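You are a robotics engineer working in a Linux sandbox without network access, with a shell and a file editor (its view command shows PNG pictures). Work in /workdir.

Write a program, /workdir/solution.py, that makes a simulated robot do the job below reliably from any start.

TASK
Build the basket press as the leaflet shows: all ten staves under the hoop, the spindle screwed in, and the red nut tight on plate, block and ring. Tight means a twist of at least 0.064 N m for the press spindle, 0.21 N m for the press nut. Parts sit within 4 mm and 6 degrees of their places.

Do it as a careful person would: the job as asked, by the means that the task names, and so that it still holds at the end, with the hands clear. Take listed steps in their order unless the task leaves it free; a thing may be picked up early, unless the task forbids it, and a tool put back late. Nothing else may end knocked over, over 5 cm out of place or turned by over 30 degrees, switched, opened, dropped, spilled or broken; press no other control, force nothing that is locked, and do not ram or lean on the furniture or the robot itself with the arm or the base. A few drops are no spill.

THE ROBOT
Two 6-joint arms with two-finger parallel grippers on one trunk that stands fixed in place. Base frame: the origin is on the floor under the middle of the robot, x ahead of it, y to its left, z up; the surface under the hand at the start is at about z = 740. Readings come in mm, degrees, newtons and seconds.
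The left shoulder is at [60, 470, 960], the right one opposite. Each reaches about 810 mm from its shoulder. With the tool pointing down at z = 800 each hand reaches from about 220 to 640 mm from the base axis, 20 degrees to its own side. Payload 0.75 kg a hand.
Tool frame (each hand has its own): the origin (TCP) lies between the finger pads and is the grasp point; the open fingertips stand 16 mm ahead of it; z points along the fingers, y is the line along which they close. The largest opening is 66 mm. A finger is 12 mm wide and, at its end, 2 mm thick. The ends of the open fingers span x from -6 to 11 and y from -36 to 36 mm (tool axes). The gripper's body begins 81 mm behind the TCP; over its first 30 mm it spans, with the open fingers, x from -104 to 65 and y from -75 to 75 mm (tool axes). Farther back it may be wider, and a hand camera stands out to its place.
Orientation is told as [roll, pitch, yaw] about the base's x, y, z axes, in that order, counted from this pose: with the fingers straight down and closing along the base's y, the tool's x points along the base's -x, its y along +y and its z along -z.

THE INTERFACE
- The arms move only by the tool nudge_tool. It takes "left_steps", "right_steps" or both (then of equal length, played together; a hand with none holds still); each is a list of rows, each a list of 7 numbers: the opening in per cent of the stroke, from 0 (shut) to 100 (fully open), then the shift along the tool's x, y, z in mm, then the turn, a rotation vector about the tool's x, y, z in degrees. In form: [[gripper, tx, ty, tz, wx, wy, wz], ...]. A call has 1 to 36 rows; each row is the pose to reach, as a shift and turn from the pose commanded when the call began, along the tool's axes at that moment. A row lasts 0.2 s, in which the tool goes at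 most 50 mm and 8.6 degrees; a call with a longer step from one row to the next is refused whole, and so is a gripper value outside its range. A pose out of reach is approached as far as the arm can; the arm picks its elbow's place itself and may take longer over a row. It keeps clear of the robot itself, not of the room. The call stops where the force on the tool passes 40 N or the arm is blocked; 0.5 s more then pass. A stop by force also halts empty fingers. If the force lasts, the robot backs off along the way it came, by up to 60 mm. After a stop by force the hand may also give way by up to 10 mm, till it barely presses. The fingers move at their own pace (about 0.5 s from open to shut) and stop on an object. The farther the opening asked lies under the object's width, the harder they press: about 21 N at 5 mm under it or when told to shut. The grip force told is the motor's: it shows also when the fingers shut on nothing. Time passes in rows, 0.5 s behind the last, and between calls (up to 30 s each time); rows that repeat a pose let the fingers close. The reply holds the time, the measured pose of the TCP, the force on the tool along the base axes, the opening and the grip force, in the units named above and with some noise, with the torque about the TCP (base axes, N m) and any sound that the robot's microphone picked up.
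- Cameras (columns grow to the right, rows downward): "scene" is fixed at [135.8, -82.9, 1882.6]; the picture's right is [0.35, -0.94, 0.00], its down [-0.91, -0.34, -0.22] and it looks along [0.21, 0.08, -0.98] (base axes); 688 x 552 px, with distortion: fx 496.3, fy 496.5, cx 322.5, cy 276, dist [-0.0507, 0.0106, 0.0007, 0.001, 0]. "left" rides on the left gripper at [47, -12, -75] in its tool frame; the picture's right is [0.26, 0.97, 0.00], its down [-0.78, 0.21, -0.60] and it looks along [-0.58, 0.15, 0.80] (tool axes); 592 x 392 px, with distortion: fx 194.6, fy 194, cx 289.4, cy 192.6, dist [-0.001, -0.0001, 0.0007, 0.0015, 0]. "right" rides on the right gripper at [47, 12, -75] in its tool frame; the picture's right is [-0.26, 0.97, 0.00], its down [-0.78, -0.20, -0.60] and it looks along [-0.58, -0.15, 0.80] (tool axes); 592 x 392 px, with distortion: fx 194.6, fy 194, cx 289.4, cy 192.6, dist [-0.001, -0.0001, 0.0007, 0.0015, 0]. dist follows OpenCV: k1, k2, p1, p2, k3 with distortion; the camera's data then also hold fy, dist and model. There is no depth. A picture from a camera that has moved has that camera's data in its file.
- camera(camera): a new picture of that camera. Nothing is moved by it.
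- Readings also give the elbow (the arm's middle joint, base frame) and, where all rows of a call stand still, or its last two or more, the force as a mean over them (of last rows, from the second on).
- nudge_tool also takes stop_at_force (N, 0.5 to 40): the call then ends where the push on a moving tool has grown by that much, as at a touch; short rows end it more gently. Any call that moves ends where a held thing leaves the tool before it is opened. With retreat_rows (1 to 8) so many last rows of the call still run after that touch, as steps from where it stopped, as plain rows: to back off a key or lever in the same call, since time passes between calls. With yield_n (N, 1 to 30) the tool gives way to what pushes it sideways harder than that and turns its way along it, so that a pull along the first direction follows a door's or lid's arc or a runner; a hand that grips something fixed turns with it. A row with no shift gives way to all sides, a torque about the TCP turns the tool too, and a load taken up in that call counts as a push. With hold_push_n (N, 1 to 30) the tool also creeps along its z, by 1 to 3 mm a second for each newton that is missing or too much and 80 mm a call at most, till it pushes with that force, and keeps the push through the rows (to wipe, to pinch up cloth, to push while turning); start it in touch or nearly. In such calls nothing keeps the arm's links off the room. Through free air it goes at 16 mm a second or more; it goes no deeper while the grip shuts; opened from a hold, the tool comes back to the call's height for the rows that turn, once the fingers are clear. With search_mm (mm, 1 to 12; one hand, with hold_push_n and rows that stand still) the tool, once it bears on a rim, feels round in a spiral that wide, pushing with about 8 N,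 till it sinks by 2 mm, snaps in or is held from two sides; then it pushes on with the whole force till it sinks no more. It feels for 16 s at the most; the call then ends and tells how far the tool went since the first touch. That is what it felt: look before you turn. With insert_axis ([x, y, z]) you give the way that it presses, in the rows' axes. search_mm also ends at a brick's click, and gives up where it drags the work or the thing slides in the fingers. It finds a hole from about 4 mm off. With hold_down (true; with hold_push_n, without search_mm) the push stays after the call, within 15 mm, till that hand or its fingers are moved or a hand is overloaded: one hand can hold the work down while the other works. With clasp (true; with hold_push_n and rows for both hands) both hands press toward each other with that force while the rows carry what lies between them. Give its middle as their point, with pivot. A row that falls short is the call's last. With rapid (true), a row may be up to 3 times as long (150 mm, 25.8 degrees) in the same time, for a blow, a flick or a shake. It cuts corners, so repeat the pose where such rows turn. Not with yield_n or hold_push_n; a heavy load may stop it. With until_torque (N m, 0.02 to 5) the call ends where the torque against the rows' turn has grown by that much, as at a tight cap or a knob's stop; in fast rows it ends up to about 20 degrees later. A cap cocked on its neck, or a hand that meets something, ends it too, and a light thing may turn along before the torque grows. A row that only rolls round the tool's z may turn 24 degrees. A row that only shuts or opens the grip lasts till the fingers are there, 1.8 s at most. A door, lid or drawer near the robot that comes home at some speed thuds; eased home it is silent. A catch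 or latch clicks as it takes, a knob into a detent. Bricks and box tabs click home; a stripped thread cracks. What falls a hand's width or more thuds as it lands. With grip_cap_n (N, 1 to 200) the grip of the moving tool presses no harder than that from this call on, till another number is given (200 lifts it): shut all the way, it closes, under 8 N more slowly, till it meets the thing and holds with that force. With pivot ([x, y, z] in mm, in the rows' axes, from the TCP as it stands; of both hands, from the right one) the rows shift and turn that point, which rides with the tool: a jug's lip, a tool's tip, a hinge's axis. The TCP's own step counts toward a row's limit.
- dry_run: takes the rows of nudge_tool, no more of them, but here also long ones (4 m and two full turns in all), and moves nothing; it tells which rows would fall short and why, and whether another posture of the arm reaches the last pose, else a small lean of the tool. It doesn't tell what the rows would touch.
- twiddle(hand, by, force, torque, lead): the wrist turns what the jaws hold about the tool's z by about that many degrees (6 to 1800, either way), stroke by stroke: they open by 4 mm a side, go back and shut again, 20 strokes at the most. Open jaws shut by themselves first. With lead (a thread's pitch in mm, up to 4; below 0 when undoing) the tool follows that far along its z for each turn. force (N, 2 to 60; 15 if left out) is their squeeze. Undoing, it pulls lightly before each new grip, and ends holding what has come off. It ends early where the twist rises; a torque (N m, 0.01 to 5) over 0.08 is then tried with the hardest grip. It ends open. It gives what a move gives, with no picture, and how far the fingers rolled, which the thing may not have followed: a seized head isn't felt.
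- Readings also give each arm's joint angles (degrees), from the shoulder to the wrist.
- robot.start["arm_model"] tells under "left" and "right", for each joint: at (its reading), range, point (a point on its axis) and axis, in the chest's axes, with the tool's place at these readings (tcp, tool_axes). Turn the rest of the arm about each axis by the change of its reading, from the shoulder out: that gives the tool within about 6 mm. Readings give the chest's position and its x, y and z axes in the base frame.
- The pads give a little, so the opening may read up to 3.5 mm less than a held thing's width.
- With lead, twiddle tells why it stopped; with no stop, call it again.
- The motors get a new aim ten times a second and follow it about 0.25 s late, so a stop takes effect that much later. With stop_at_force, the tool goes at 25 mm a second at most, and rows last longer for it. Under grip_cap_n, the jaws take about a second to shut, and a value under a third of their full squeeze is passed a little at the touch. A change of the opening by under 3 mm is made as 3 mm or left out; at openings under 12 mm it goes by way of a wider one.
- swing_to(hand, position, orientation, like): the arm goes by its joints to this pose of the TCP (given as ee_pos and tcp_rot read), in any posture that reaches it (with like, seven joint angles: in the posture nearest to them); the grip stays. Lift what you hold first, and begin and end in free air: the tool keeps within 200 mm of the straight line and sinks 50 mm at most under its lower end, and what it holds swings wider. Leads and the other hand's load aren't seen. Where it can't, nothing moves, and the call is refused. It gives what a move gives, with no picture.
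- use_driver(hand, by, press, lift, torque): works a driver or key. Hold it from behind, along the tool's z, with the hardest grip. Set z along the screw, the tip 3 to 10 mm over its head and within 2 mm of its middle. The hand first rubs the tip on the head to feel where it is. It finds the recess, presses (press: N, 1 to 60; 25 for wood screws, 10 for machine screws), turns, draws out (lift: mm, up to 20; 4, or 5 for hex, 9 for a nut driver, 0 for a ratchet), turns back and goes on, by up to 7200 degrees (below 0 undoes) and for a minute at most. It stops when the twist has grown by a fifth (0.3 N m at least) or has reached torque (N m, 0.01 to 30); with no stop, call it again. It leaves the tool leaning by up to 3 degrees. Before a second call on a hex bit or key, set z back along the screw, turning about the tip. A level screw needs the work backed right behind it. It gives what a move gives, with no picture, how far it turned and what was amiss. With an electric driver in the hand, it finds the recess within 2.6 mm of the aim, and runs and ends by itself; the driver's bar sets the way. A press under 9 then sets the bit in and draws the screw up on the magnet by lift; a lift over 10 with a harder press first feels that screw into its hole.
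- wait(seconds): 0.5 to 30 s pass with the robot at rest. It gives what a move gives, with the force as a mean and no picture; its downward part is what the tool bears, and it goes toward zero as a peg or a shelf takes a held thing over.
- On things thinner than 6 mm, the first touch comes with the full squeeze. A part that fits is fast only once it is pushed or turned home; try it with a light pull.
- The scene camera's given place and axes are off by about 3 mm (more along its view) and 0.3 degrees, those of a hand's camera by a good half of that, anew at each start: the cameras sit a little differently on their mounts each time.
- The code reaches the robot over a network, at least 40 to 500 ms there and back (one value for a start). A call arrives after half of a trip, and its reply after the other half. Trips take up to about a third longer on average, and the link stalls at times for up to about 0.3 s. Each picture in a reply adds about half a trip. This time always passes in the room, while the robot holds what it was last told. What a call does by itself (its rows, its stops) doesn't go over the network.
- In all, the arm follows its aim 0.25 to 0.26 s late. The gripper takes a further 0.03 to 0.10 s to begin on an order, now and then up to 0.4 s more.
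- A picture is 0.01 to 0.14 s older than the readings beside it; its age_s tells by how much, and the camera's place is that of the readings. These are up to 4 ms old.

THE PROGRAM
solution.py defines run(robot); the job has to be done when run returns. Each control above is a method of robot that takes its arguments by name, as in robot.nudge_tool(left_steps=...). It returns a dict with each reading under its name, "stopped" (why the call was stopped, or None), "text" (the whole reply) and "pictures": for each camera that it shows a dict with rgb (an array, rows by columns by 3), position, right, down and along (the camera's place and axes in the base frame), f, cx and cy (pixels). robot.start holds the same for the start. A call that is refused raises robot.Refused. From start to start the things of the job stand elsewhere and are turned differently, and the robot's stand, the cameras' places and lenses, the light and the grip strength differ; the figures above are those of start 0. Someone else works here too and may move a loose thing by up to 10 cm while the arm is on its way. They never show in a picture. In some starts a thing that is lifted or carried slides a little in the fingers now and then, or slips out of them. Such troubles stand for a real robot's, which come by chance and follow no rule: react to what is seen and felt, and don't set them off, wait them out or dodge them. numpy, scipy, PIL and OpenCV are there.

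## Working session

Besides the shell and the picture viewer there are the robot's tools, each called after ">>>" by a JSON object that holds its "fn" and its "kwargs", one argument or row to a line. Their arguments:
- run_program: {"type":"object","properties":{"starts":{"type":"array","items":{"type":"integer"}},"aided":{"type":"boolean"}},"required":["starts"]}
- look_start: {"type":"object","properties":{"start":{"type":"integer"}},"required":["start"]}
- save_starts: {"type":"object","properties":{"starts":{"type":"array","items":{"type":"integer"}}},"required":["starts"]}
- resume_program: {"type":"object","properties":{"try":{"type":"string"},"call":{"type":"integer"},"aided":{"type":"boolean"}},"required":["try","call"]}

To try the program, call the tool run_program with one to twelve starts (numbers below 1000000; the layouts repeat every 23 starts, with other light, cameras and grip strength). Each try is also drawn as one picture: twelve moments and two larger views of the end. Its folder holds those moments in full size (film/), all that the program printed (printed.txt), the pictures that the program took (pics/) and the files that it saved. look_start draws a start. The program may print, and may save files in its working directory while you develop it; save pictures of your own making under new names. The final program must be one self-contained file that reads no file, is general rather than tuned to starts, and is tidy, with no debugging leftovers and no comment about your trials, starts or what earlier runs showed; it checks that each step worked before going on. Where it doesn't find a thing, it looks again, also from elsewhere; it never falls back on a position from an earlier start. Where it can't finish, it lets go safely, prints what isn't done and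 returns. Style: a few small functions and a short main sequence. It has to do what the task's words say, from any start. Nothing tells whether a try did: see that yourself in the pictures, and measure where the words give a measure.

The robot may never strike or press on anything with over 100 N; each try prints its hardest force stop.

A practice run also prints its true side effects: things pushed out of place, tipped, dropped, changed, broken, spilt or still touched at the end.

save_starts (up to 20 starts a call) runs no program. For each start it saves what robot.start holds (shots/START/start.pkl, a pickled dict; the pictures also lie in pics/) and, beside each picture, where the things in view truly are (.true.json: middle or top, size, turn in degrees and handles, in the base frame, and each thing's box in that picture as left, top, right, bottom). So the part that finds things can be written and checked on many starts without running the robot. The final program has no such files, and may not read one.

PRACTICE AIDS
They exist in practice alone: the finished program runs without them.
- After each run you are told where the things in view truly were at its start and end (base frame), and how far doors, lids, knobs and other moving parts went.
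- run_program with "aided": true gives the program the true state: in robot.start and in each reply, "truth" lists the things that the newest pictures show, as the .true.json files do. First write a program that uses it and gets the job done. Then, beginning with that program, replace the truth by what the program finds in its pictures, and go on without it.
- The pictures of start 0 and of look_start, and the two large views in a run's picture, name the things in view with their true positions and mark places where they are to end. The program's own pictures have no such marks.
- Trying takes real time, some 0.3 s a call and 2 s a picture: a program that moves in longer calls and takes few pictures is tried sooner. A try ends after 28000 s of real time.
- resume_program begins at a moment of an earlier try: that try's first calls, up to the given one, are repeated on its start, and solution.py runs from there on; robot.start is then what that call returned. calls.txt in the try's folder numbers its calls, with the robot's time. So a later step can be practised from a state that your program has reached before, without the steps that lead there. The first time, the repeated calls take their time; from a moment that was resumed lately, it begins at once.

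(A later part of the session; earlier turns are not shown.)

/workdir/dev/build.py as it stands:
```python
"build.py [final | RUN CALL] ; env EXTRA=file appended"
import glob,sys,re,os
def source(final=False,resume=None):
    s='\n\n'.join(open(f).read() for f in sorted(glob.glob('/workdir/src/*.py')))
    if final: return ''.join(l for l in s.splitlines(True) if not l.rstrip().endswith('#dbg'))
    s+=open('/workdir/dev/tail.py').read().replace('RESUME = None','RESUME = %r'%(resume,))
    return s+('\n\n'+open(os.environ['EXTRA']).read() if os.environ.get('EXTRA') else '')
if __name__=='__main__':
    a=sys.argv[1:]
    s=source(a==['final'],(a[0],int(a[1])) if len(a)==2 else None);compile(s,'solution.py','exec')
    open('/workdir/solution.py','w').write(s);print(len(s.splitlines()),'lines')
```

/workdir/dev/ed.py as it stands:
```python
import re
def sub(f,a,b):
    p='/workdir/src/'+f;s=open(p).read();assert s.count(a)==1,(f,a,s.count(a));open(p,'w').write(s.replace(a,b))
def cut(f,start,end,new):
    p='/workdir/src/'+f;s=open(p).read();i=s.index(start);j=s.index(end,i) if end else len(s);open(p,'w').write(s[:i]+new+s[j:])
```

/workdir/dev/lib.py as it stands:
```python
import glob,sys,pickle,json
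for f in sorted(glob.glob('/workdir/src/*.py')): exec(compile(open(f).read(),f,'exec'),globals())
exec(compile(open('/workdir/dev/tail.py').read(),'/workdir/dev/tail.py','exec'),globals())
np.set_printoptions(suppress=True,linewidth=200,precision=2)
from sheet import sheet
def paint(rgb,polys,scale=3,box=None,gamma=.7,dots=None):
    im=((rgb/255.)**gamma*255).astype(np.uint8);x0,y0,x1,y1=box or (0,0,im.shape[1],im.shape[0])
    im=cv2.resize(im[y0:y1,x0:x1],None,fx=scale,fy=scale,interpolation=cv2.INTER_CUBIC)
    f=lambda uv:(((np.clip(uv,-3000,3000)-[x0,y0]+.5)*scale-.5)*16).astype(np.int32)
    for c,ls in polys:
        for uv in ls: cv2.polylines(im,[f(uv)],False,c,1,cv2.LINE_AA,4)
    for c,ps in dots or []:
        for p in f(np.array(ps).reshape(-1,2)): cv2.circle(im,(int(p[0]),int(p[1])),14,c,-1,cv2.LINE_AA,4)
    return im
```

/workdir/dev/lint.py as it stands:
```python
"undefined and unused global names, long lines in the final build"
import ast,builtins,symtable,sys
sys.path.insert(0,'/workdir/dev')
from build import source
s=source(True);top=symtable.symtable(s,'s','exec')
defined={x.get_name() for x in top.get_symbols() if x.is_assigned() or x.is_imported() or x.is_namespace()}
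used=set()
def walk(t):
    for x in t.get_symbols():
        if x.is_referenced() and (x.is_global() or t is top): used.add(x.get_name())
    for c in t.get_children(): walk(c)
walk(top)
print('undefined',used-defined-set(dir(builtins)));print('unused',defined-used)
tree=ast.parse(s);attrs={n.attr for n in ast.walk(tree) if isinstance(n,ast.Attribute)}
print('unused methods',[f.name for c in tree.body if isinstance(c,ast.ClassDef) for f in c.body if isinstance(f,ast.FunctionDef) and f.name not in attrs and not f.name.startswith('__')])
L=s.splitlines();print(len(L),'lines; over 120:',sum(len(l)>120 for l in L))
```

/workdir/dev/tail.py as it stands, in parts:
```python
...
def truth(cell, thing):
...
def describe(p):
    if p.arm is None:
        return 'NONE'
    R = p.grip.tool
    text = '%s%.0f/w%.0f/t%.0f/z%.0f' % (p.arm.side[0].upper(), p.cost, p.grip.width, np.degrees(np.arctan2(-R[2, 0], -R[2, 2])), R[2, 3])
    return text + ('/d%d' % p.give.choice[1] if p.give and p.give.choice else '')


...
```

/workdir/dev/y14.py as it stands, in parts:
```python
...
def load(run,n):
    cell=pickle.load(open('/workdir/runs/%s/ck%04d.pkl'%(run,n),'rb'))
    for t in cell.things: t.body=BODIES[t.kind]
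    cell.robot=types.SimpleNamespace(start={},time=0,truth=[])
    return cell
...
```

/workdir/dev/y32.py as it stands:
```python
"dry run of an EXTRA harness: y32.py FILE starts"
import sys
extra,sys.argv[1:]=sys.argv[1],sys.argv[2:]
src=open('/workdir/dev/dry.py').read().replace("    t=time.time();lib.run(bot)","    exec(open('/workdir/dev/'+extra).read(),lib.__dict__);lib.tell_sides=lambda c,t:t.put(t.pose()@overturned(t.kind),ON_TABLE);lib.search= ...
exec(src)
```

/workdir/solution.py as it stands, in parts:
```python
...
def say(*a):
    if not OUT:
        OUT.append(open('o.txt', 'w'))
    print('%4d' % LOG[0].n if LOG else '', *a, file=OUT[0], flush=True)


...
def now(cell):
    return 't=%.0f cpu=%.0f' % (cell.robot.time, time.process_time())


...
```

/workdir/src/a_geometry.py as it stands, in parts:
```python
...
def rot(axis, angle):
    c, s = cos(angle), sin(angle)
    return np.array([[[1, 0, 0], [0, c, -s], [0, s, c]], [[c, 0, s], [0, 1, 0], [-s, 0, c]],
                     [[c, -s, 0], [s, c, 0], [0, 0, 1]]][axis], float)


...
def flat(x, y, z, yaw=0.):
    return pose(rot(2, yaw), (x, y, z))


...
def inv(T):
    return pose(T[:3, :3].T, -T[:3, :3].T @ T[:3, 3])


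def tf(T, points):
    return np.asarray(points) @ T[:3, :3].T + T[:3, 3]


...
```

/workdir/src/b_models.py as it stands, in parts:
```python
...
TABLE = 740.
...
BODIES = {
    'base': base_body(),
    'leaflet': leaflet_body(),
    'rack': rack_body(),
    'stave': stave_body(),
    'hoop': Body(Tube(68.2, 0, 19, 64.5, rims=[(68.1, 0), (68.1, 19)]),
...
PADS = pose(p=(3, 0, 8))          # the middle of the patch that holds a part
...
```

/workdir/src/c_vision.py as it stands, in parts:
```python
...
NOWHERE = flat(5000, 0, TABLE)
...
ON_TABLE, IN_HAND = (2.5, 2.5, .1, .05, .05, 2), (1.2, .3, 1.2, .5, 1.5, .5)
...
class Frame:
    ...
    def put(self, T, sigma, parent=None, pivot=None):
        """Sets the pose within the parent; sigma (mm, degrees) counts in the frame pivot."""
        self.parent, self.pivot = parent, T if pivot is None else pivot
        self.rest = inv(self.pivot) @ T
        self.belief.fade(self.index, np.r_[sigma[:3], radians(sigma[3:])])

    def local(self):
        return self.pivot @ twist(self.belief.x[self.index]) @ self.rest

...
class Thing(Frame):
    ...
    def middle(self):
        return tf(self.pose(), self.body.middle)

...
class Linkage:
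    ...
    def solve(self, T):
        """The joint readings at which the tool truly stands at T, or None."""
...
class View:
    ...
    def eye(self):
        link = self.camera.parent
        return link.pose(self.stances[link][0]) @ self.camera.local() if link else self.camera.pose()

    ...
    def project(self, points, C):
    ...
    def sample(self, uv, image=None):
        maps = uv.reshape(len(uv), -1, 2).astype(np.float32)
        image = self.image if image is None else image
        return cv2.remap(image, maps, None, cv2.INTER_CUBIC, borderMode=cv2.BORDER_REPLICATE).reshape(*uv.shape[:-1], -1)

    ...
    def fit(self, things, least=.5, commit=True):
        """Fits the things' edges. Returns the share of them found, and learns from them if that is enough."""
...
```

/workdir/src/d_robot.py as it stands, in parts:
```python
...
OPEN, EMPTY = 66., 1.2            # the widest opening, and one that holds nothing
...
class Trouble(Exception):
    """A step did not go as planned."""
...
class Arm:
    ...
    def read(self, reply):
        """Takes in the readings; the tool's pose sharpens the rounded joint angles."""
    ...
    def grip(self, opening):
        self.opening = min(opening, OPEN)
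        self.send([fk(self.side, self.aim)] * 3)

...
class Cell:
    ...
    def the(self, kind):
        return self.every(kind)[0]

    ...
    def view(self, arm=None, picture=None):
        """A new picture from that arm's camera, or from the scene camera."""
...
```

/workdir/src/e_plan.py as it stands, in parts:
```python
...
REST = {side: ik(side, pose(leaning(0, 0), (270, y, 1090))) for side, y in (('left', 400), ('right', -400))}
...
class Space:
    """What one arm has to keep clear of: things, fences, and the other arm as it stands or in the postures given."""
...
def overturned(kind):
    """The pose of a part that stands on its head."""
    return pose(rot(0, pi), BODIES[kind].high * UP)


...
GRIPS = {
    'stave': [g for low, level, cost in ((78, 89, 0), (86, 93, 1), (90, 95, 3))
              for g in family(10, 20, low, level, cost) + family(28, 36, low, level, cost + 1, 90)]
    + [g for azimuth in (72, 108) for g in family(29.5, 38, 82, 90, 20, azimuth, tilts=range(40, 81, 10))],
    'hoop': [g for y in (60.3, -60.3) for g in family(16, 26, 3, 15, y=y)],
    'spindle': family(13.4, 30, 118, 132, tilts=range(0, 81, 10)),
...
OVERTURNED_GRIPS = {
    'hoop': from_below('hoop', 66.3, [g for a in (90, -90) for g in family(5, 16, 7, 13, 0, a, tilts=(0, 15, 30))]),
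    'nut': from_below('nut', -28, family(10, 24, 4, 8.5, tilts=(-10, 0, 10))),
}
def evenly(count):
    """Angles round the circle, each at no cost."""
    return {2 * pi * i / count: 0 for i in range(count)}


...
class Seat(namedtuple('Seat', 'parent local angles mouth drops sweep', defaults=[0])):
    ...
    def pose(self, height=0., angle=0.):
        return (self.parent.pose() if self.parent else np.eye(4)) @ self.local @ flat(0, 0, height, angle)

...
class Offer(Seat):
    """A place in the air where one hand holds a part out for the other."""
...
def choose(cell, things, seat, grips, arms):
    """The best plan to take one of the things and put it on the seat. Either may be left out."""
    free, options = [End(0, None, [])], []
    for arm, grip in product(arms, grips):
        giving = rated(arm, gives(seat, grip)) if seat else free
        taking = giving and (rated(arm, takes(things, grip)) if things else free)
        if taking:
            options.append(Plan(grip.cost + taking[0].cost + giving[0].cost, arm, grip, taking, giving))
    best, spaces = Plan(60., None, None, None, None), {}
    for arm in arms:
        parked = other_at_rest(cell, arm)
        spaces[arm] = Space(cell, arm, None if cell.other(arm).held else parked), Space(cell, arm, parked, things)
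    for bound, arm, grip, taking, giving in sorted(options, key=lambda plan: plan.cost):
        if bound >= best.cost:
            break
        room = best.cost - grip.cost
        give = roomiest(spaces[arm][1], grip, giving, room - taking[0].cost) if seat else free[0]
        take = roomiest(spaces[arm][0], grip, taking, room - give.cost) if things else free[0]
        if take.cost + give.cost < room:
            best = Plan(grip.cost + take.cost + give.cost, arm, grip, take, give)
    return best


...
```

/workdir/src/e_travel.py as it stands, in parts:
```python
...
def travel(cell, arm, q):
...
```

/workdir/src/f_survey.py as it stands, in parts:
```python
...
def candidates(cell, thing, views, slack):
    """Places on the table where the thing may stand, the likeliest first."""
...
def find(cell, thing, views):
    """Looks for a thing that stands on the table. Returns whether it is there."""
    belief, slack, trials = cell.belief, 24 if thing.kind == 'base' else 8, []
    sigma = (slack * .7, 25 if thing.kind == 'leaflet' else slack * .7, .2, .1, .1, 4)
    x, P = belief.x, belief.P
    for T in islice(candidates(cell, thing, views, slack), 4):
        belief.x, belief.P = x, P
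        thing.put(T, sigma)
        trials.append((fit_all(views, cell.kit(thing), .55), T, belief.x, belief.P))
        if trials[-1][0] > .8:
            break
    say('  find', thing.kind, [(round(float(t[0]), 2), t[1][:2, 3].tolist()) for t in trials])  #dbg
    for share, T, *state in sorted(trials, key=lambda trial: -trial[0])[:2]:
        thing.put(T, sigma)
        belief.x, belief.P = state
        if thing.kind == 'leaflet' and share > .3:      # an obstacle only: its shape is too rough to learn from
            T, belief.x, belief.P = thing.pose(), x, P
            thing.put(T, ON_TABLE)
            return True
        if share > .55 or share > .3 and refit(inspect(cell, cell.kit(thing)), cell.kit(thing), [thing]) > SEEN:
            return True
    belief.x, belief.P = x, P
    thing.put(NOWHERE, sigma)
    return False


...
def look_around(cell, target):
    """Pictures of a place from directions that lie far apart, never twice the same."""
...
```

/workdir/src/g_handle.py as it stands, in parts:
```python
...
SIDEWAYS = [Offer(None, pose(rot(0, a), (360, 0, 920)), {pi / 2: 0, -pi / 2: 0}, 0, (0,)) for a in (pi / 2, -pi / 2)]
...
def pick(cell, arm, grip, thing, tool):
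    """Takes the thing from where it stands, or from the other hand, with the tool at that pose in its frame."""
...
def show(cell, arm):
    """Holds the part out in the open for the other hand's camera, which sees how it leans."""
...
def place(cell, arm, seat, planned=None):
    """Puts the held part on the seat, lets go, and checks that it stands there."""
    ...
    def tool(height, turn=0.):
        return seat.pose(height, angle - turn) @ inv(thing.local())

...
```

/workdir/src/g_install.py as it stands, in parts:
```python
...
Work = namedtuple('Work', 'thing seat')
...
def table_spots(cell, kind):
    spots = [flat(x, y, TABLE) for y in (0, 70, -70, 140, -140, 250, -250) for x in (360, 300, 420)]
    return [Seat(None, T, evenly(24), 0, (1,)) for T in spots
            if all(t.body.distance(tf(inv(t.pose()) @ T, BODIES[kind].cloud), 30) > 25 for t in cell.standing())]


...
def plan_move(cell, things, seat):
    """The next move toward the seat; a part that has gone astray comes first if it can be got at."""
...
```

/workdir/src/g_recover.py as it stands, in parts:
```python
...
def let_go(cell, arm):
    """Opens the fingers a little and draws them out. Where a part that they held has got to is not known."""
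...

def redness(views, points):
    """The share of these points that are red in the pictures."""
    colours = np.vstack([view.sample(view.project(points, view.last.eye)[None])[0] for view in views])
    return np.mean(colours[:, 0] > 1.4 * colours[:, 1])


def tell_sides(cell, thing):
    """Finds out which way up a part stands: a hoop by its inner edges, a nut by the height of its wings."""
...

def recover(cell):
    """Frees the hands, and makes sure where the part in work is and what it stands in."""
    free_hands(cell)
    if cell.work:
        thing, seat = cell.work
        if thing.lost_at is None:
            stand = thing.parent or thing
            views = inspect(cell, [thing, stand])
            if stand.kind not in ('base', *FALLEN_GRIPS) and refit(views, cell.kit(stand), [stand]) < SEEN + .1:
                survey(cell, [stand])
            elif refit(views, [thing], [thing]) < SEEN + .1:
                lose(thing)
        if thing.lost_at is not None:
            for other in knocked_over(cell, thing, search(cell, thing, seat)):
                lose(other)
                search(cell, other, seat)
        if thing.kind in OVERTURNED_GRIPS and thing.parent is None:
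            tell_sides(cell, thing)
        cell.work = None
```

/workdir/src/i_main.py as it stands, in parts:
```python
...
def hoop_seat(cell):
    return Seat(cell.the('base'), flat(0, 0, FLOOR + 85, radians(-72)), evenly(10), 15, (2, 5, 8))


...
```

View /workdir/view/a.png

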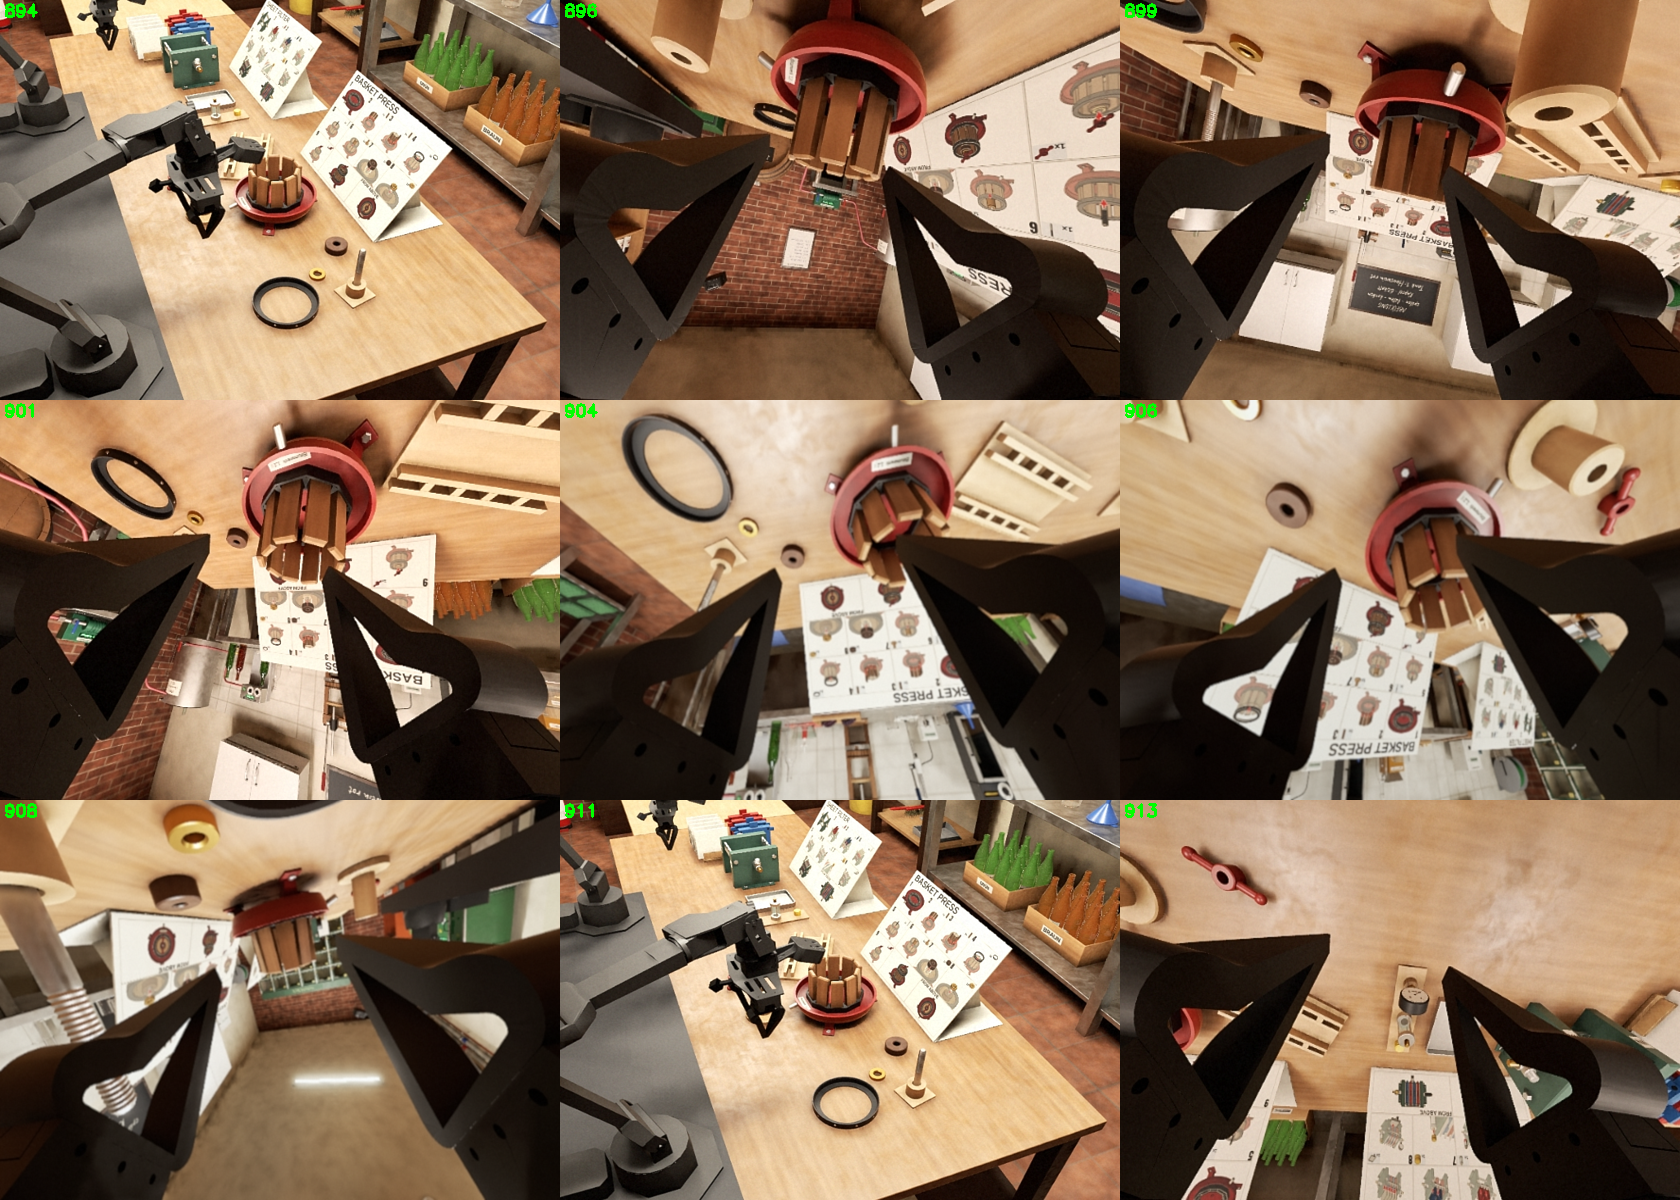

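```bash
cd /workdir; export OMP_NUM_THREADS=1 OPENBLAS_NUM_THREADS=1
python3 - <<'E'
import sys;sys.path.insert(0,'dev')
from ed import *
sub('f_survey.py',"""    for T in islice(candidates(cell, thing, views, slack), 4):
        belief.x""","""    sides = [np.eye(4)] + [overturned('hoop')] * bool(thing.kind == 'hoop' and cell.work)
    for T in (spot @ side for spot in islice(candidates(cell, thing, views, slack), 4) for side in sides):
        belief.x""")
cut('g_recover.py',"def redness(","def recover(cell):",'''def tell_sides(cell, nut):
    """Of the two ways up that the nut may stand, takes that in which its wings cover most red in new pictures."""
    views = [view for view in look_around(cell, nut.middle()) if view.fit([nut], .3)]
    wings, other = nut.body.cloud[abs(nut.body.cloud[:, 0]) > 18], nut.pose() @ overturned('nut')

    def redness(T):
        colours = np.vstack([view.sample(view.project(tf(T, wings), view.last.eye)[None])[0] for view in views])
        return np.mean(colours[:, 0] > 1.4 * colours[:, 1])

    say('  red', views and (redness(nut.pose()), redness(other)), truth(cell, nut))  #dbg
    if views and redness(other) > redness(nut.pose()) + .03:
        nut.put(other, ON_TABLE)


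''')
sub('g_recover.py',"        if thing.kind in OVERTURNED_GRIPS and thing.parent is None:\n","        if thing.kind == 'nut' and thing.parent is None:\n")
E
python3 dev/lint.py; python3 - <<'E'
import sys;sys.path.insert(0,'/workdir/dev')
from y14 import *
c=load('040_start38',890);print(c.__dict__.keys(),c.work,[(a.held and a.held.kind,a.__dict__.keys()) for a in c.arms][0],c.the('hoop').__dict__.keys(),c.undone[:1])
c=load('052_start94',989);print(c.__dict__.keys(),c.work,[(a.held and a.held.kind,a.__dict__.keys()) for a in c.arms][0],c.the('hoop').__dict__.keys())
E
grep -l "hoop slipped" runs/*/printed.txt | while read f; do d=$(dirname $f); echo $d $(grep -h "TROUBLE the hoop slipped" $d/o.txt | cut -c1-6) $(grep -h "searched" $d/o.txt | grep -o "tilt [0-9]*" | tr '\n' ' '); done
```

```text
undefined set()
unused {'run'}
unused methods []
2417 lines; over 120: 0
dict_keys(['robot', 'belief', 'things', 'fitted', 'fences', 'arms', 'overhead', 'work', 'failed_grips', 'rng', 'undone']) Work(thing=<prog.Thing object at 0x7fa8994e8510>, seat=Seat(parent=<prog.Thing object at 0x7fa899520ec0>, local=array([[  0.31,   0.95,   0.  ,   0.  ],
       [ -0.95,   0.31,   0.  ,   0.  ],
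       [  0.  ,   0.  ,   1.  , 127.  ],
       [  0.  ,   0.  ,   0.  ,   1.  ]]), angles={0.0: 0, 0.6283185307179586: 0, 1.2566370614359172: 0, 1.8849555921538759: 0, 2.5132741228718345: 0, 3.141592653589793: 0, 3.7699111843077517: 0, 4.39822971502571: 0, 5.026548245743669: 0, 5.654866776461628: 0}, mouth=15, drops=(2, 5, 8), sweep=0)) (None, dict_keys(['cell', 'side', 'held', 'opening', 'link', 'width', 'force', 'torque', 'mount', 'camera', 'aim', 'play'])) dict_keys(['belief', 'index', 'parent', 'pivot', 'rest', 'kind', 'body', 'depth', 'grip', 'lost_at']) ['the hoop']
dict_keys(['robot', 'belief', 'things', 'fitted', 'fences', 'arms', 'overhead', 'work', 'failed_grips', 'rng', 'undone']) Work(thing=<prog.Thing object at 0x7fa897339130>, seat=Seat(parent=<prog.Thing object at 0x7fa8994b31b0>, local=array([[  1. ,  -0. ,   0. ,   0. ],
       [  0. ,   1. ,   0. ,   0. ],
       [  0. ,   0. ,   1. , 174.5],
       [  0. ,   0. ,   0. ,   1. ]]), angles={0.0: 0, 0.08726646259971647: 0, 0.17453292519943295: 0, 0.2617993877991494: 0, 0.3490658503988659: 0, 0.4363323129985824: 0, 0.5235987755982988: 0, 0.6108652381980153: 0, 0.6981317007977318: 0, 0.7853981633974483: 0, 0.8726646259971648: 0, 0.9599310885968811: 0, 1.0471975511965976: 0, 1.1344640137963142: 0, 1.2217304763960306: 0, 1.308996938995747: 0, 1.3962634015954636: 0, 1.4835298641951802: 0, 1.5707963267948966: 0, 1.658062789394613: 0, 1.7453292519943295: 0, 1.8325957145940461: 0, 1.9198621771937623: 0, 2.007128639793479: 0, 2.0943951023931953: 0, 2.181661564992912: 0, 2.2689280275926285: 0, 2.356194490192345: 0, 2.443460952792061: 0, 2.530727415391778: 0, 2.617993877991494: 0, 2.705260340591211: 0, 2.792526803190927: 0, 2.879793265790644: 0, 2.9670597283903604: 0, 3.0543261909900767: 0, 3.141592653589793: 0, 3.2288591161895095: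 0, 3.316125578789226: 0, 3.4033920413889422: 0, 3.490658503988659: 0, 3.577924966588375: 0, 3.6651914291880923: 0, 3.752457891787808: 0, 3.8397243543875246: 0, 3.9269908169872414: 0, 4.014257279586958: 0, 4.101523742186675: 0, 4.1887902047863905: 0, 4.276056667386107: 0, 4.363323129985824: 0, 4.4505895925855405: 0, 4.537856055185257: 0, 4.625122517784973: 0, 4.71238898038469: 0, 4.799655442984406: 0, 4.886921905584122: 0, 4.974188368183839: 0, 5.061454830783556: 0, 5.148721293383272: 0, 5.235987755982988: 0, 5.323254218582705: 0, 5.410520681182422: 0, 5.497787143782138: 0, 5.585053606381854: 0, 5.672320068981571: 0, 5.759586531581288: 0, 5.8468529941810035: 0, 5.934119456780721: 0, 6.021385919380437: 0, 6.1086523819801535: 0, 6.19591884457987: 0}, mouth=3.5, drops=(0,), sweep=np.float64(0.4014257279586958))) ('nut', dict_keys(['cell', 'side', 'held', 'opening', 'link', 'width', 'force', 'torque', 'mount', 'camera', 'aim', 'play'])) dict_keys(['belief', 'index', 'parent', 'pivot', 'rest', 'kind', 'body', 'depth', 'grip', 'lost_at'])
runs/037_start27 425 T tilt 0 tilt 0 tilt 0 tilt 0
runs/040_start38 890 T tilt 180 tilt 180 tilt 180 tilt 180 tilt 180
runs/044_start55 517 T
runs/048_start83 538 T
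```

```bash
cd /workdir; export OMP_NUM_THREADS=1 OPENBLAS_NUM_THREADS=1
cat > dev/x_flip.py <<'E'
DONE = []


def spoil(cell, kind):
    thing = cell.the(kind)
    if kind in DONE:
        seat = table_spots(cell, kind)[0]
        for _ in range(3):
            plan, end = plan_move(cell, [thing], seat)
            say('plan', kind, describe(plan), now(cell))
            cell.work = Work(thing, end)
            pick(cell, plan.arm, plan.grip, *plan.take.choice)
            if isinstance(end, Offer):
                travel(cell, plan.arm, plan.arm.link.solve(plan.give.poses[0]))
                continue
            show(cell, plan.arm)
            place(cell, plan.arm, end, plan.give.choice)
            cell.work = None
            return
    spots, best = table_spots(cell, kind), None
    grips = [g for g in GRIPS[kind] if g.tool[2, 2] > -.7]
    for spot in spots[:1]:
        x, y = spot.local[:2, 3]
        for lean, a in product((120, 135, 150), (0, 1.5, 3.1, -1.5)):
            z = 35 + BODIES[kind].high[0] * sin(radians(lean)) + 15
            offer = Offer(None, flat(x, y, TABLE + z, a) @ pose(rot(1, radians(lean))), evenly(8), 0, (0,))
            plan = choose(cell, [thing], offer, grips, cell.arms)
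            if plan.arm and (best is None or plan.cost - lean / 3 < best[0]):
                best = plan.cost - lean / 3, plan
    if best is None:
        return
    plan = best[1]
    arm, cell.work = plan.arm, Work(thing, spots[0])
    pick(cell, arm, plan.grip, *plan.take.choice)
    travel(cell, arm, arm.link.solve(plan.give.poses[0]))
    say('INJECT', kind, thing.middle(), thing.pose()[2, 2])
    arm.grip(OPEN)
    DONE.append(kind)
    let_go(cell, arm)
    raise Trouble('injected')


STEPS = {'finding the parts': find_parts, 'hoop': lambda cell: spoil(cell, 'hoop'), 'nut': lambda cell: spoil(cell, 'nut')}
E
sed -i 's/lib.search=lambda c,t,s:(t.put(flat(\*t.lost_at\[:2\],TABLE,1.),ON_TABLE)/lib.search=lambda c,t,s:(t.put(flat(*t.lost_at[:2],TABLE,1.)@(overturned("hoop") if t.kind=="hoop" else np.eye(4)),ON_TABLE)/' dev/y32.py
cd dev; timeout 570 python3 y32.py x_flip.py 7 4 2>&1 | tail -8
```

```text
  File "/workdir/dev/y32.py", line 4
    src=open('/workdir/dev/dry.py').read().replace("    t=time.time();lib.run(bot)","    exec(open('/workdir/dev/'+extra).read(),lib.__dict__);lib.tell_sides=lambda c,t:t.put(t.pose()@overturned(t.kind),ON_TABLE);lib.search=lambda c,t,s:(t.put(flat(*t.lost_at[:2],TABLE,1.)@(overturned("hoop") if t.kind=="hoop" else np.eye(4)),ON_TABLE),setattr(t,'lost_at',None),[])[2]\n    t=time.time();lib.run(bot)").replace("'plan','TROUBLE'","'plan','spoil','INJECT','TROUBLE'")
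                                                                                    ^^^^^^^^^^^^^^^^^^^^^^^^^^^^^^^^^^^^^^^^^^^^^^^^^^^^^^^^^^^^^^^^^^^^^^^^^^^^^^^^^^^^^^^^^^^^^^^^^^^^^^^^^^^^^^^^^^^^^^^^^^^^^^^^^^^^^^^^^^^^^^^^^^^^^^^^^^^^^^^^^^^^^^^^^^^^^^^^^^^^^^^^^^^^^^^^^^^^^^^^^^^^^^^
SyntaxError: invalid syntax. Perhaps you forgot a comma?
```

```bash
cd /workdir/dev; export OMP_NUM_THREADS=1 OPENBLAS_NUM_THREADS=1; sed -i "s/\"hoop\"/'hoop'/g" y32.py; time timeout 570 python3 y32.py x_flip.py 7 4 2>&1 | tail -8
```

```text
Trouble with nut: injected.
7 calls 76 cpu 27 INJECT nut [300.64  10.86 829.78] -0.500327434766075 TROUBLE injected  nut R6/t-170 nut L2/w30/t40/d1
Trouble with nut: injected.
4 calls 74 cpu 23 INJECT nut [360.94  11.59 829.28] -0.4996025341352917 TROUBLE injected  nut R6/t-170 nut L3/w30/t40/d1
real	0m50.190s
user	0m49.982s
sys	0m0.164s
```

```bash
cd /workdir/dev; export OMP_NUM_THREADS=1 OPENBLAS_NUM_THREADS=1
sed -i "s/grips = \[g for g in GRIPS\[kind\] if g.tool\[2, 2\] > -.7\]/grips = [g for g in GRIPS[kind] if g.tool[2, 2] > (-.7 if kind == 'nut' else -.9)]/; s/product((120, 135, 150)/product((108, 120, 135)/" x_flip.py;  time timeout 570 python3 y32.py x_flip.py 7 4 2>&1 | tail -8
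```

```text
Trouble with hoop: injected.
Trouble with hoop: neither hand can bring the hoop to its place.
Trouble with hoop: neither hand can bring the hoop to its place.
Trouble with hoop: neither hand can bring the hoop to its place.
Trouble with hoop: neither hand can bring the hoop to its place.
Trouble with hoop: neither hand can bring the hoop to its place.
Not done: hoop, nut
4 calls 162 cpu 43 INJECT hoop [300.91  -8.77 844.25] -0.5012562311071099 TROUBLE injected  hoop R7/w5/t-165/z-6 TROUBLE neither hand can bring the hoop to its place  hoop R7/w5/t-165/z-6 TROUBLE neither hand can bring the hoop to its place  hoop R7/w5/t-165/z-6 TROUBLE neither hand can bring the hoop to its place  hoop R7/w5/t-165/z-6 TROUBLE neither hand can bring the hoop to its place  hoop R7/w5/t-165/z-6 TROUBLE neither hand can bring the hoop to its place 
real	1m27.224s
user	1m27.050s
sys	0m0.154s
```

```bash
cd /workdir/dev; export OMP_NUM_THREADS=1 OPENBLAS_NUM_THREADS=1; python3 lint.py; ls /tmp/fake/4/ck* 2>/dev/null | head -3
cat > y31.py <<'E'
from y14 import *
cell=load('052_start94',989)
cell.things=[x for x in cell.things if x.kind not in ('nut','ring','block','plate','spindle')]
for kind,seat in (('hoop',hoop_seat(cell)),):
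 t=cell.the(kind);t.lost_at=None;cell.failed_grips=[];t.depth=0;t.put(NOWHERE,ON_TABLE)
 for a in cell.arms: a.held=None
 spot=table_spots(cell,kind)[0]
 for k,offer in enumerate(SIDEWAYS):
  for ang in offer.angles:
    out=[]
    for grip in OVERTURNED_GRIPS[kind]:
        for arm in cell.arms: arm.link.q=REST[arm.side].copy();arm.opening=arm.width=OPEN;arm.held=None
        t.put(NOWHERE,ON_TABLE)
        plan=choose(cell,[],offer._replace(angles={ang:0}),[grip],cell.arms)
        if not plan.arm: out.append('   -   ');continue
        arm=plan.arm;arm.link.q=arm.link.solve(plan.give.poses[0]);arm.held=t;arm.opening=0;arm.width=grip.width;t.grip=grip
        t.put(inv(grip.tool),IN_HAND,arm.link,PADS);o=cell.other(arm)
        out.append('%s %.0f/%.0f/%.0f'%(arm.side[0],plan.cost,choose(cell,[t],None,GRIPS[kind],[o]).cost,choose(cell,[t],spot,GRIPS[kind],[o]).cost))
    print(k,'%.0f'%np.degrees(ang),*out,sep='\t',flush=True)
E
timeout 550 python3 y31.py
```

```text
undefined set()
unused {'run'}
unused methods []
2417 lines; over 120: 0
0	90	l 4/6/9	l 15/6/9	   -   	l 4/6/9	l 2/6/9	l 4/6/9
0	-90	l 4/6/9	l 3/6/9	   -   	l 4/6/9	   -   	   -   
1	90	r 4/6/9	   -   	   -   	r 4/6/9	r 3/6/9	r 5/6/9
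1	-90	r 4/6/9	r 2/6/9	r 3/6/9	r 4/6/9	   -   	   -   
```

```bash
cd /workdir/dev; export OMP_NUM_THREADS=1 OPENBLAS_NUM_THREADS=1
python3 - <<'E'
s=open('x_flip.py').read()
s=s.replace("        seat = table_spots(cell, kind)[0]\n","        seat = min(table_spots(cell, kind)[:6], key=lambda s: max(choose(cell, [], s, GRIPS[kind], [a]).cost for a in cell.arms))\n")
s=s.replace("                travel(cell, plan.arm, plan.arm.link.solve(plan.give.poses[0]))\n","                travel(cell, plan.arm, plan.arm.link.solve(plan.give.poses[0]))\n                o = cell.other(plan.arm); say('plan? take', choose(cell, [thing], None, GRIPS[kind], [o]).cost, 'give', choose(cell, [], seat, GRIPS[kind], [o]).cost, thing.pose()[:3, 2:].T.ravel(), o.width, o.opening)\n")
open('x_flip.py','w').write(s)
E
time timeout 570 python3 y32.py x_flip.py 4 2>&1 | tail -2 | cut -c1-600
```

```text
Not done: hoop, nut
4 calls 162 cpu 69 INJECT hoop [300.91  -8.77 844.25] -0.5012562311071099 TROUBLE injected  hoop R7/w5/t-165/z-6 plan? take 5.699635186800931 give 60.0 [ -0.01   1.    -0.   360.08  -0.33 919.82] 66.0 66.0 TROUBLE neither hand can bring the hoop to its place  hoop R7/w5/t-165/z-6 plan? take 5.685867012631742 give 60.0 [ -0.     1.    -0.   360.03  -0.36 919.82] 66.0 66.0 TROUBLE neither hand can bring the hoop to its place  hoop R7/w5/t-165/z-6 plan? take 5.685863561795193 give 60.0 [ -0.     1.    -0.   360.03  -0.36 919.82] 66.0 66.0 TROUBLE neither hand can bring the hoop to its place  hoop
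real	1m9.912s
user	1m9.752s
sys	0m0.119s
```

```bash
cd /workdir/dev; export OMP_NUM_THREADS=1 OPENBLAS_NUM_THREADS=1
python3 - <<'E'
s=open('x_flip.py').read()
s=s.replace("'give', choose(cell, [], seat, GRIPS[kind], [o]).cost, thing.pose()[:3, 2:].T.ravel(), o.width, o.opening)","'both', choose(cell, [thing], seat, GRIPS[kind], [o]).cost, seat.pose()[:3, 3], [(s.pose()[:2, 3], round(choose(cell, [thing], s, GRIPS[kind], [o]).cost)) for s in table_spots(cell, kind)]); sys.exit()")
open('/workdir/dev/x_flip2.py','w').write(s)
E
time timeout 570 python3 y32.py x_flip2.py 4 2>&1 | tail -2 | cut -c1-600; grep "plan?" /tmp/fake/4/o.txt
```

```text
Trouble with hoop: injected.
  71 plan? take 5.699635186800931 both 60.0 [ 300. -250.  740.] [(array([300.,   0.]), 9), (array([ 300., -250.]), 60)]
real	0m18.914s
user	0m18.800s
sys	0m0.100s
```

```bash
cd /workdir/dev; export OMP_NUM_THREADS=1 OPENBLAS_NUM_THREADS=1; rm x_flip2.py
python3 - <<'E'
from ed import *
sub('e_plan.py',"""        spaces[arm] = Space(cell, arm, None if cell.other(arm).held else parked), Space(cell, arm, parked, things)
""","""        spaces[arm] = (Space(cell, arm, None if cell.other(arm).held else parked, loaded=False),
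                       Space(cell, arm, parked, things, loaded=False))
""")
s=open('x_flip.py').read()
import re
s=re.sub(r" +o = cell.other\(plan.arm\); say.*\n","",s)
s=s.replace("            cell.work = None\n            return\n","            cell.work = None\n            if end is seat:\n                return\n")
open('x_flip.py','w').write(s)
E
time timeout 570 python3 y32.py x_flip.py 4 7 2>&1 | tail -6 | cut -c1-600
```

```text
Trouble with hoop: injected.
Trouble with nut: injected.
4 calls 147 cpu 49 INJECT hoop [300.91  -8.77 844.25] -0.5012562311071099 TROUBLE injected  hoop R7/w5/t-165/z-6 hoop L9/w16/t20/d1 hoop R8/w16/t20/d1 INJECT nut [360.94  11.59 829.31] -0.499452136683456 TROUBLE injected  nut R6/t-170 nut L3/w30/t40/d1
Trouble with hoop: injected.
Trouble with nut: injected.
7 calls 127 cpu 40 INJECT hoop [360.5  258.6  852.02] -0.3104446947531802 TROUBLE injected  hoop L7/w5/t-165/z-6 hoop R9/w16/t20/d1 INJECT nut [ 361.01 -127.93  836.91] -0.30929957778317524 TROUBLE injected  nut R6/t-170 nut L2/w30/t40/d1
real	1m29.339s
user	1m29.127s
sys	0m0.163s
```

```bash
cd /workdir; export OMP_NUM_THREADS=1 OPENBLAS_NUM_THREADS=1; EXTRA=dev/x_flip.py python3 dev/build.py
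```

```text
2626 lines
```

>>> {"fn": "run_program", "kwargs": {
  "starts": [4,7,10,13],
  "aided": true
}}

```text
start 4: the program crashed; ended at 343 s after 99 calls; force stops 0; side effects: none; picture: runs/055_start4/film.png
truly, at the start (base frame, mm): oak stave middle [410.0, 440.0, 800.0], turned -88.0 degrees; oak stave middle [411.0, 398.0, 800.0], turned -88.0 degrees; oak stave middle [413.0, 356.0, 800.0], turned -88.0 degrees; oak stave middle [414.0, 314.0, 800.0], turned -88.0 degrees; oak stave middle [415.0, 272.0, 800.0], turned -88.0 degrees; oak stave middle [490.0, 443.0, 800.0], turned -88.0 degrees; oak stave middle [491.0, 401.0, 800.0], turned -88.0 degrees; oak stave middle [493.0, 359.0, 800.0], turned -88.0 degrees; oak stave middle [494.0, 317.0, 800.0], turned -88.0 degrees; oak stave middle [495.0, 275.0, 800.0], turned -88.0 degrees; basket hoop middle [481.0, -135.0, 749.0], turned -89.0 degrees; press plate middle [627.0, -36.0, 784.0], turned -89.0 degrees; pressure block middle [459.0, -299.0, 751.0], turned -10.0 degrees; thrust ring middle [373.0, -147.0, 745.0], turned 3.0 degrees; press spindle middle [567.0, -308.0, 819.0], turned -81.0 degrees; press nut middle [347.0, 102.0, 753.0], turned -96.0 degrees
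truly, at the end (base frame, mm): oak stave middle [410.0, 440.0, 800.0], turned -88.0 degrees; oak stave middle [411.0, 398.0, 800.0], turned -88.0 degrees; oak stave middle [413.0, 356.0, 800.0], turned -88.0 degrees; oak stave middle [414.0, 314.0, 800.0], turned -88.0 degrees; oak stave middle [415.0, 272.0, 800.0], turned -88.0 degrees; oak stave middle [490.0, 443.0, 800.0], turned -88.0 degrees; oak stave middle [491.0, 401.0, 800.0], turned -88.0 degrees; oak stave middle [493.0, 359.0, 800.0], turned -88.0 degrees; oak stave middle [494.0, 317.0, 800.0], turned -88.0 degrees; oak stave middle [495.0, 275.0, 800.0], turned -88.0 degrees; basket hoop middle [380.0, -110.0, 749.0], turned 84.0 degrees; press plate middle [627.0, -36.0, 784.0], turned -89.0 degrees; pressure block middle [459.0, -299.0, 751.0], turned -10.0 degrees; thrust ring middle [373.0, -142.0, 745.0], turned 13.0 degrees; press spindle middle [567.0, -308.0, 819.0], turned -81.0 degrees; press nut middle [347.0, 102.0, 753.0], turned -96.0 degrees
Trouble with hoop: injected.
Traceback (most recent call last):
  File "solution.py", line 2574, in run
    job(LOG[0])
    ~~~^^^^^^^^
  File "solution.py", line 2457, in run
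    while undone and attempt(cell, undone[0]):
                     ~~~~~~~^^^^^^^^^^^^^^^^^
  File "solution.py", line 2435, in attempt
    STEPS[step](cell)
    ~~~~~~~~~~~^^^^^^
  File "solution.py", line 2626, in <lambda>
    STEPS = {'finding the parts': find_parts, 'hoop': lambda cell: spoil(cell, 'hoop'), 'nut': lambda cell: spoil(cell, 'nut')}
                                                                   ~~~~~^^^^^^^^^^^^^^
  File "solution.py", line 2589, in spoil
    seat = min(table_spots(cell, kind)[:6], key=lambda s: max(choose(cell, [], s, GRIPS[kind], [a]).cost for a in cell.arms))
ValueError: min() iterable argument is empty

start 7: the program ran to its end; ended at 771 s after 233 calls; force stops 0; side effects: none; picture: runs/055_start7/film.png
truly, at the start (base frame, mm): oak stave middle [493.0, 403.0, 800.0], turned -88.0 degrees; oak stave middle [494.0, 361.0, 800.0], turned -88.0 degrees; oak stave middle [496.0, 319.0, 800.0], turned -88.0 degrees; oak stave middle [497.0, 277.0, 800.0], turned -88.0 degrees; oak stave middle [499.0, 235.0, 800.0], turned -88.0 degrees; oak stave middle [573.0, 405.0, 800.0], turned -88.0 degrees; oak stave middle [574.0, 363.0, 800.0], turned -88.0 degrees; oak stave middle [576.0, 322.0, 800.0], turned -88.0 degrees; oak stave middle [577.0, 280.0, 800.0], turned -88.0 degrees; oak stave middle [579.0, 238.0, 800.0], turned -88.0 degrees; basket hoop middle [348.0, -131.0, 749.0], turned -174.0 degrees; press plate middle [587.0, -79.0, 784.0], turned 80.0 degrees; pressure block middle [498.0, -213.0, 751.0], turned -59.0 degrees; thrust ring middle [314.0, -265.0, 745.0], turned -2.0 degrees; press spindle middle [640.0, -307.0, 819.0], turned -57.0 degrees; press nut middle [347.0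, 124.0, 753.0], turned -109.0 degrees
truly, at the end (base frame, mm): oak stave middle [493.0, 403.0, 800.0], turned -88.0 degrees; oak stave middle [494.0, 361.0, 800.0], turned -88.0 degrees; oak stave middle [496.0, 319.0, 800.0], turned -88.0 degrees; oak stave middle [497.0, 277.0, 800.0], turned -88.0 degrees; oak stave middle [499.0, 235.0, 800.0], turned -88.0 degrees; oak stave middle [573.0, 405.0, 800.0], turned -88.0 degrees; oak stave middle [574.0, 363.0, 800.0], turned -88.0 degrees; oak stave middle [576.0, 322.0, 800.0], turned -88.0 degrees; oak stave middle [577.0, 280.0, 800.0], turned -88.0 degrees; oak stave middle [579.0, 238.0, 800.0], turned -88.0 degrees; basket hoop middle [366.0, 174.0, 763.0], turned 59.0 degrees; press plate middle [587.0, -79.0, 784.0], turned 80.0 degrees; pressure block middle [498.0, -213.0, 751.0], turned -59.0 degrees; thrust ring middle [314.0, -265.0, 745.0], turned -2.0 degrees; press spindle middle [640.0, -307.0, 819.0], turned -57.0 degrees; press nut middle [347.0, 112.0, 753.0], turned -106.0 degrees
Trouble with hoop: injected.
Trouble with hoop: the hoop is not where it was.
Trouble with hoop: the hoop is not where it was.
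Trouble with hoop: the hoop is not where it was.
Trouble with hoop: the hoop is not where it was.
Trouble with hoop: the hoop is not where it was.
Not done: hoop, nut

start 10: the program ran to its end; ended at 908 s after 315 calls; force stops 0; side effects: none; picture: runs/055_start10/film.png
truly, at the start (base frame, mm): oak stave middle [520.0, 455.0, 800.0], turned -104.0 degrees; oak stave middle [510.0, 415.0, 800.0], turned -104.0 degrees; oak stave middle [499.0, 374.0, 800.0], turned -104.0 degrees; oak stave middle [489.0, 333.0, 800.0], turned -104.0 degrees; oak stave middle [479.0, 292.0, 800.0], turned -104.0 degrees; oak stave middle [597.0, 436.0, 800.0], turned -104.0 degrees; oak stave middle [587.0, 395.0, 800.0], turned -104.0 degrees; oak stave middle [577.0, 354.0, 800.0], turned -104.0 degrees; oak stave middle [567.0, 314.0, 800.0], turned -104.0 degrees; oak stave middle [557.0, 273.0, 800.0], turned -104.0 degrees; basket hoop middle [433.0, -112.0, 749.0], turned -7.0 degrees; press plate middle [603.0, -6.0, 784.0], turned 117.0 degrees; pressure block middle [630.0, -131.0, 751.0], turned -19.0 degrees; thrust ring middle [620.0, -286.0, 745.0], turned -144.0 degrees; press spindle middle [525.0, -250.0, 819.0], turned -103.0 degrees; press nut middle [308.0, 137.0, 753.0], turned -170.0 degrees
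truly, at the end (base frame, mm): oak stave middle [520.0, 455.0, 800.0], turned -104.0 degrees; oak stave middle [510.0, 415.0, 800.0], turned -104.0 degrees; oak stave middle [499.0, 374.0, 800.0], turned -104.0 degrees; oak stave middle [489.0, 333.0, 800.0], turned -104.0 degrees; oak stave middle [479.0, 292.0, 800.0], turned -104.0 degrees; oak stave middle [597.0, 436.0, 800.0], turned -104.0 degrees; oak stave middle [587.0, 395.0, 800.0], turned -104.0 degrees; oak stave middle [577.0, 354.0, 800.0], turned -104.0 degrees; oak stave middle [567.0, 314.0, 800.0], turned -104.0 degrees; oak stave middle [557.0, 273.0, 800.0], turned -104.0 degrees; basket hoop middle [294.0, -77.0, 749.0], turned -54.0 degrees; press plate middle [603.0, -6.0, 784.0], turned 117.0 degrees; pressure block middle [630.0, -131.0, 751.0], turned -19.0 degrees; thrust ring middle [620.0, -286.0, 745.0], turned -144.0 degrees; press spindle middle [525.0, -250.0, 819.0], turned -103.0 degrees; press nut middle [358.0, 243.0, 753.0], turned 119.0 degrees
Trouble with hoop: injected.
Trouble with nut: injected.
The press is built.

start 13: the program ran to its end; ended at 498 s after 144 calls; force stops 0; side effects: none; picture: runs/055_start13/film.png
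truly, at the start (base frame, mm): oak stave middle [544.0, 390.0, 800.0], turned -97.0 degrees; oak stave middle [538.0, 348.0, 800.0], turned -97.0 degrees; oak stave middle [533.0, 307.0, 800.0], turned -97.0 degrees; oak stave middle [527.0, 265.0, 800.0], turned -97.0 degrees; oak stave middle [522.0, 223.0, 800.0], turned -97.0 degrees; oak stave middle [623.0, 380.0, 800.0], turned -97.0 degrees; oak stave middle [618.0, 338.0, 800.0], turned -97.0 degrees; oak stave middle [612.0, 296.0, 800.0], turned -97.0 degrees; oak stave middle [607.0, 255.0, 800.0], turned -97.0 degrees; oak stave middle [601.0, 213.0, 800.0], turned -97.0 degrees; basket hoop middle [396.0, -144.0, 749.0], turned -137.0 degrees; press plate middle [587.0, -142.0, 784.0], turned -71.0 degrees; pressure block middle [730.0, -329.0, 751.0], turned -62.0 degrees; thrust ring middle [409.0, -326.0, 745.0], turned 97.0 degrees; press spindle middle [514.0, -343.0, 819.0], turned -115.0 degrees; press nut middle [402.0, 143.0, 753.0], turned -129.0 degrees
truly, at the end (base frame, mm): oak stave middle [544.0, 390.0, 800.0], turned -97.0 degrees; oak stave middle [538.0, 348.0, 800.0], turned -97.0 degrees; oak stave middle [533.0, 307.0, 800.0], turned -97.0 degrees; oak stave middle [527.0, 265.0, 800.0], turned -97.0 degrees; oak stave middle [522.0, 223.0, 800.0], turned -97.0 degrees; oak stave middle [623.0, 380.0, 800.0], turned -97.0 degrees; oak stave middle [618.0, 338.0, 800.0], turned -97.0 degrees; oak stave middle [612.0, 296.0, 800.0], turned -97.0 degrees; oak stave middle [607.0, 255.0, 800.0], turned -97.0 degrees; oak stave middle [601.0, 213.0, 800.0], turned -97.0 degrees; basket hoop middle [426.0, -142.0, 749.0], turned 93.0 degrees; press plate middle [587.0, -142.0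, 784.0], turned -71.0 degrees; pressure block middle [730.0, -329.0, 751.0], turned -62.0 degrees; thrust ring middle [409.0, -326.0, 745.0], turned 97.0 degrees; press spindle middle [514.0, -343.0, 819.0], turned -115.0 degrees; press nut middle [402.0, 143.0, 753.0], turned -129.0 degrees
Trouble with hoop: injected.
The press is built.
```

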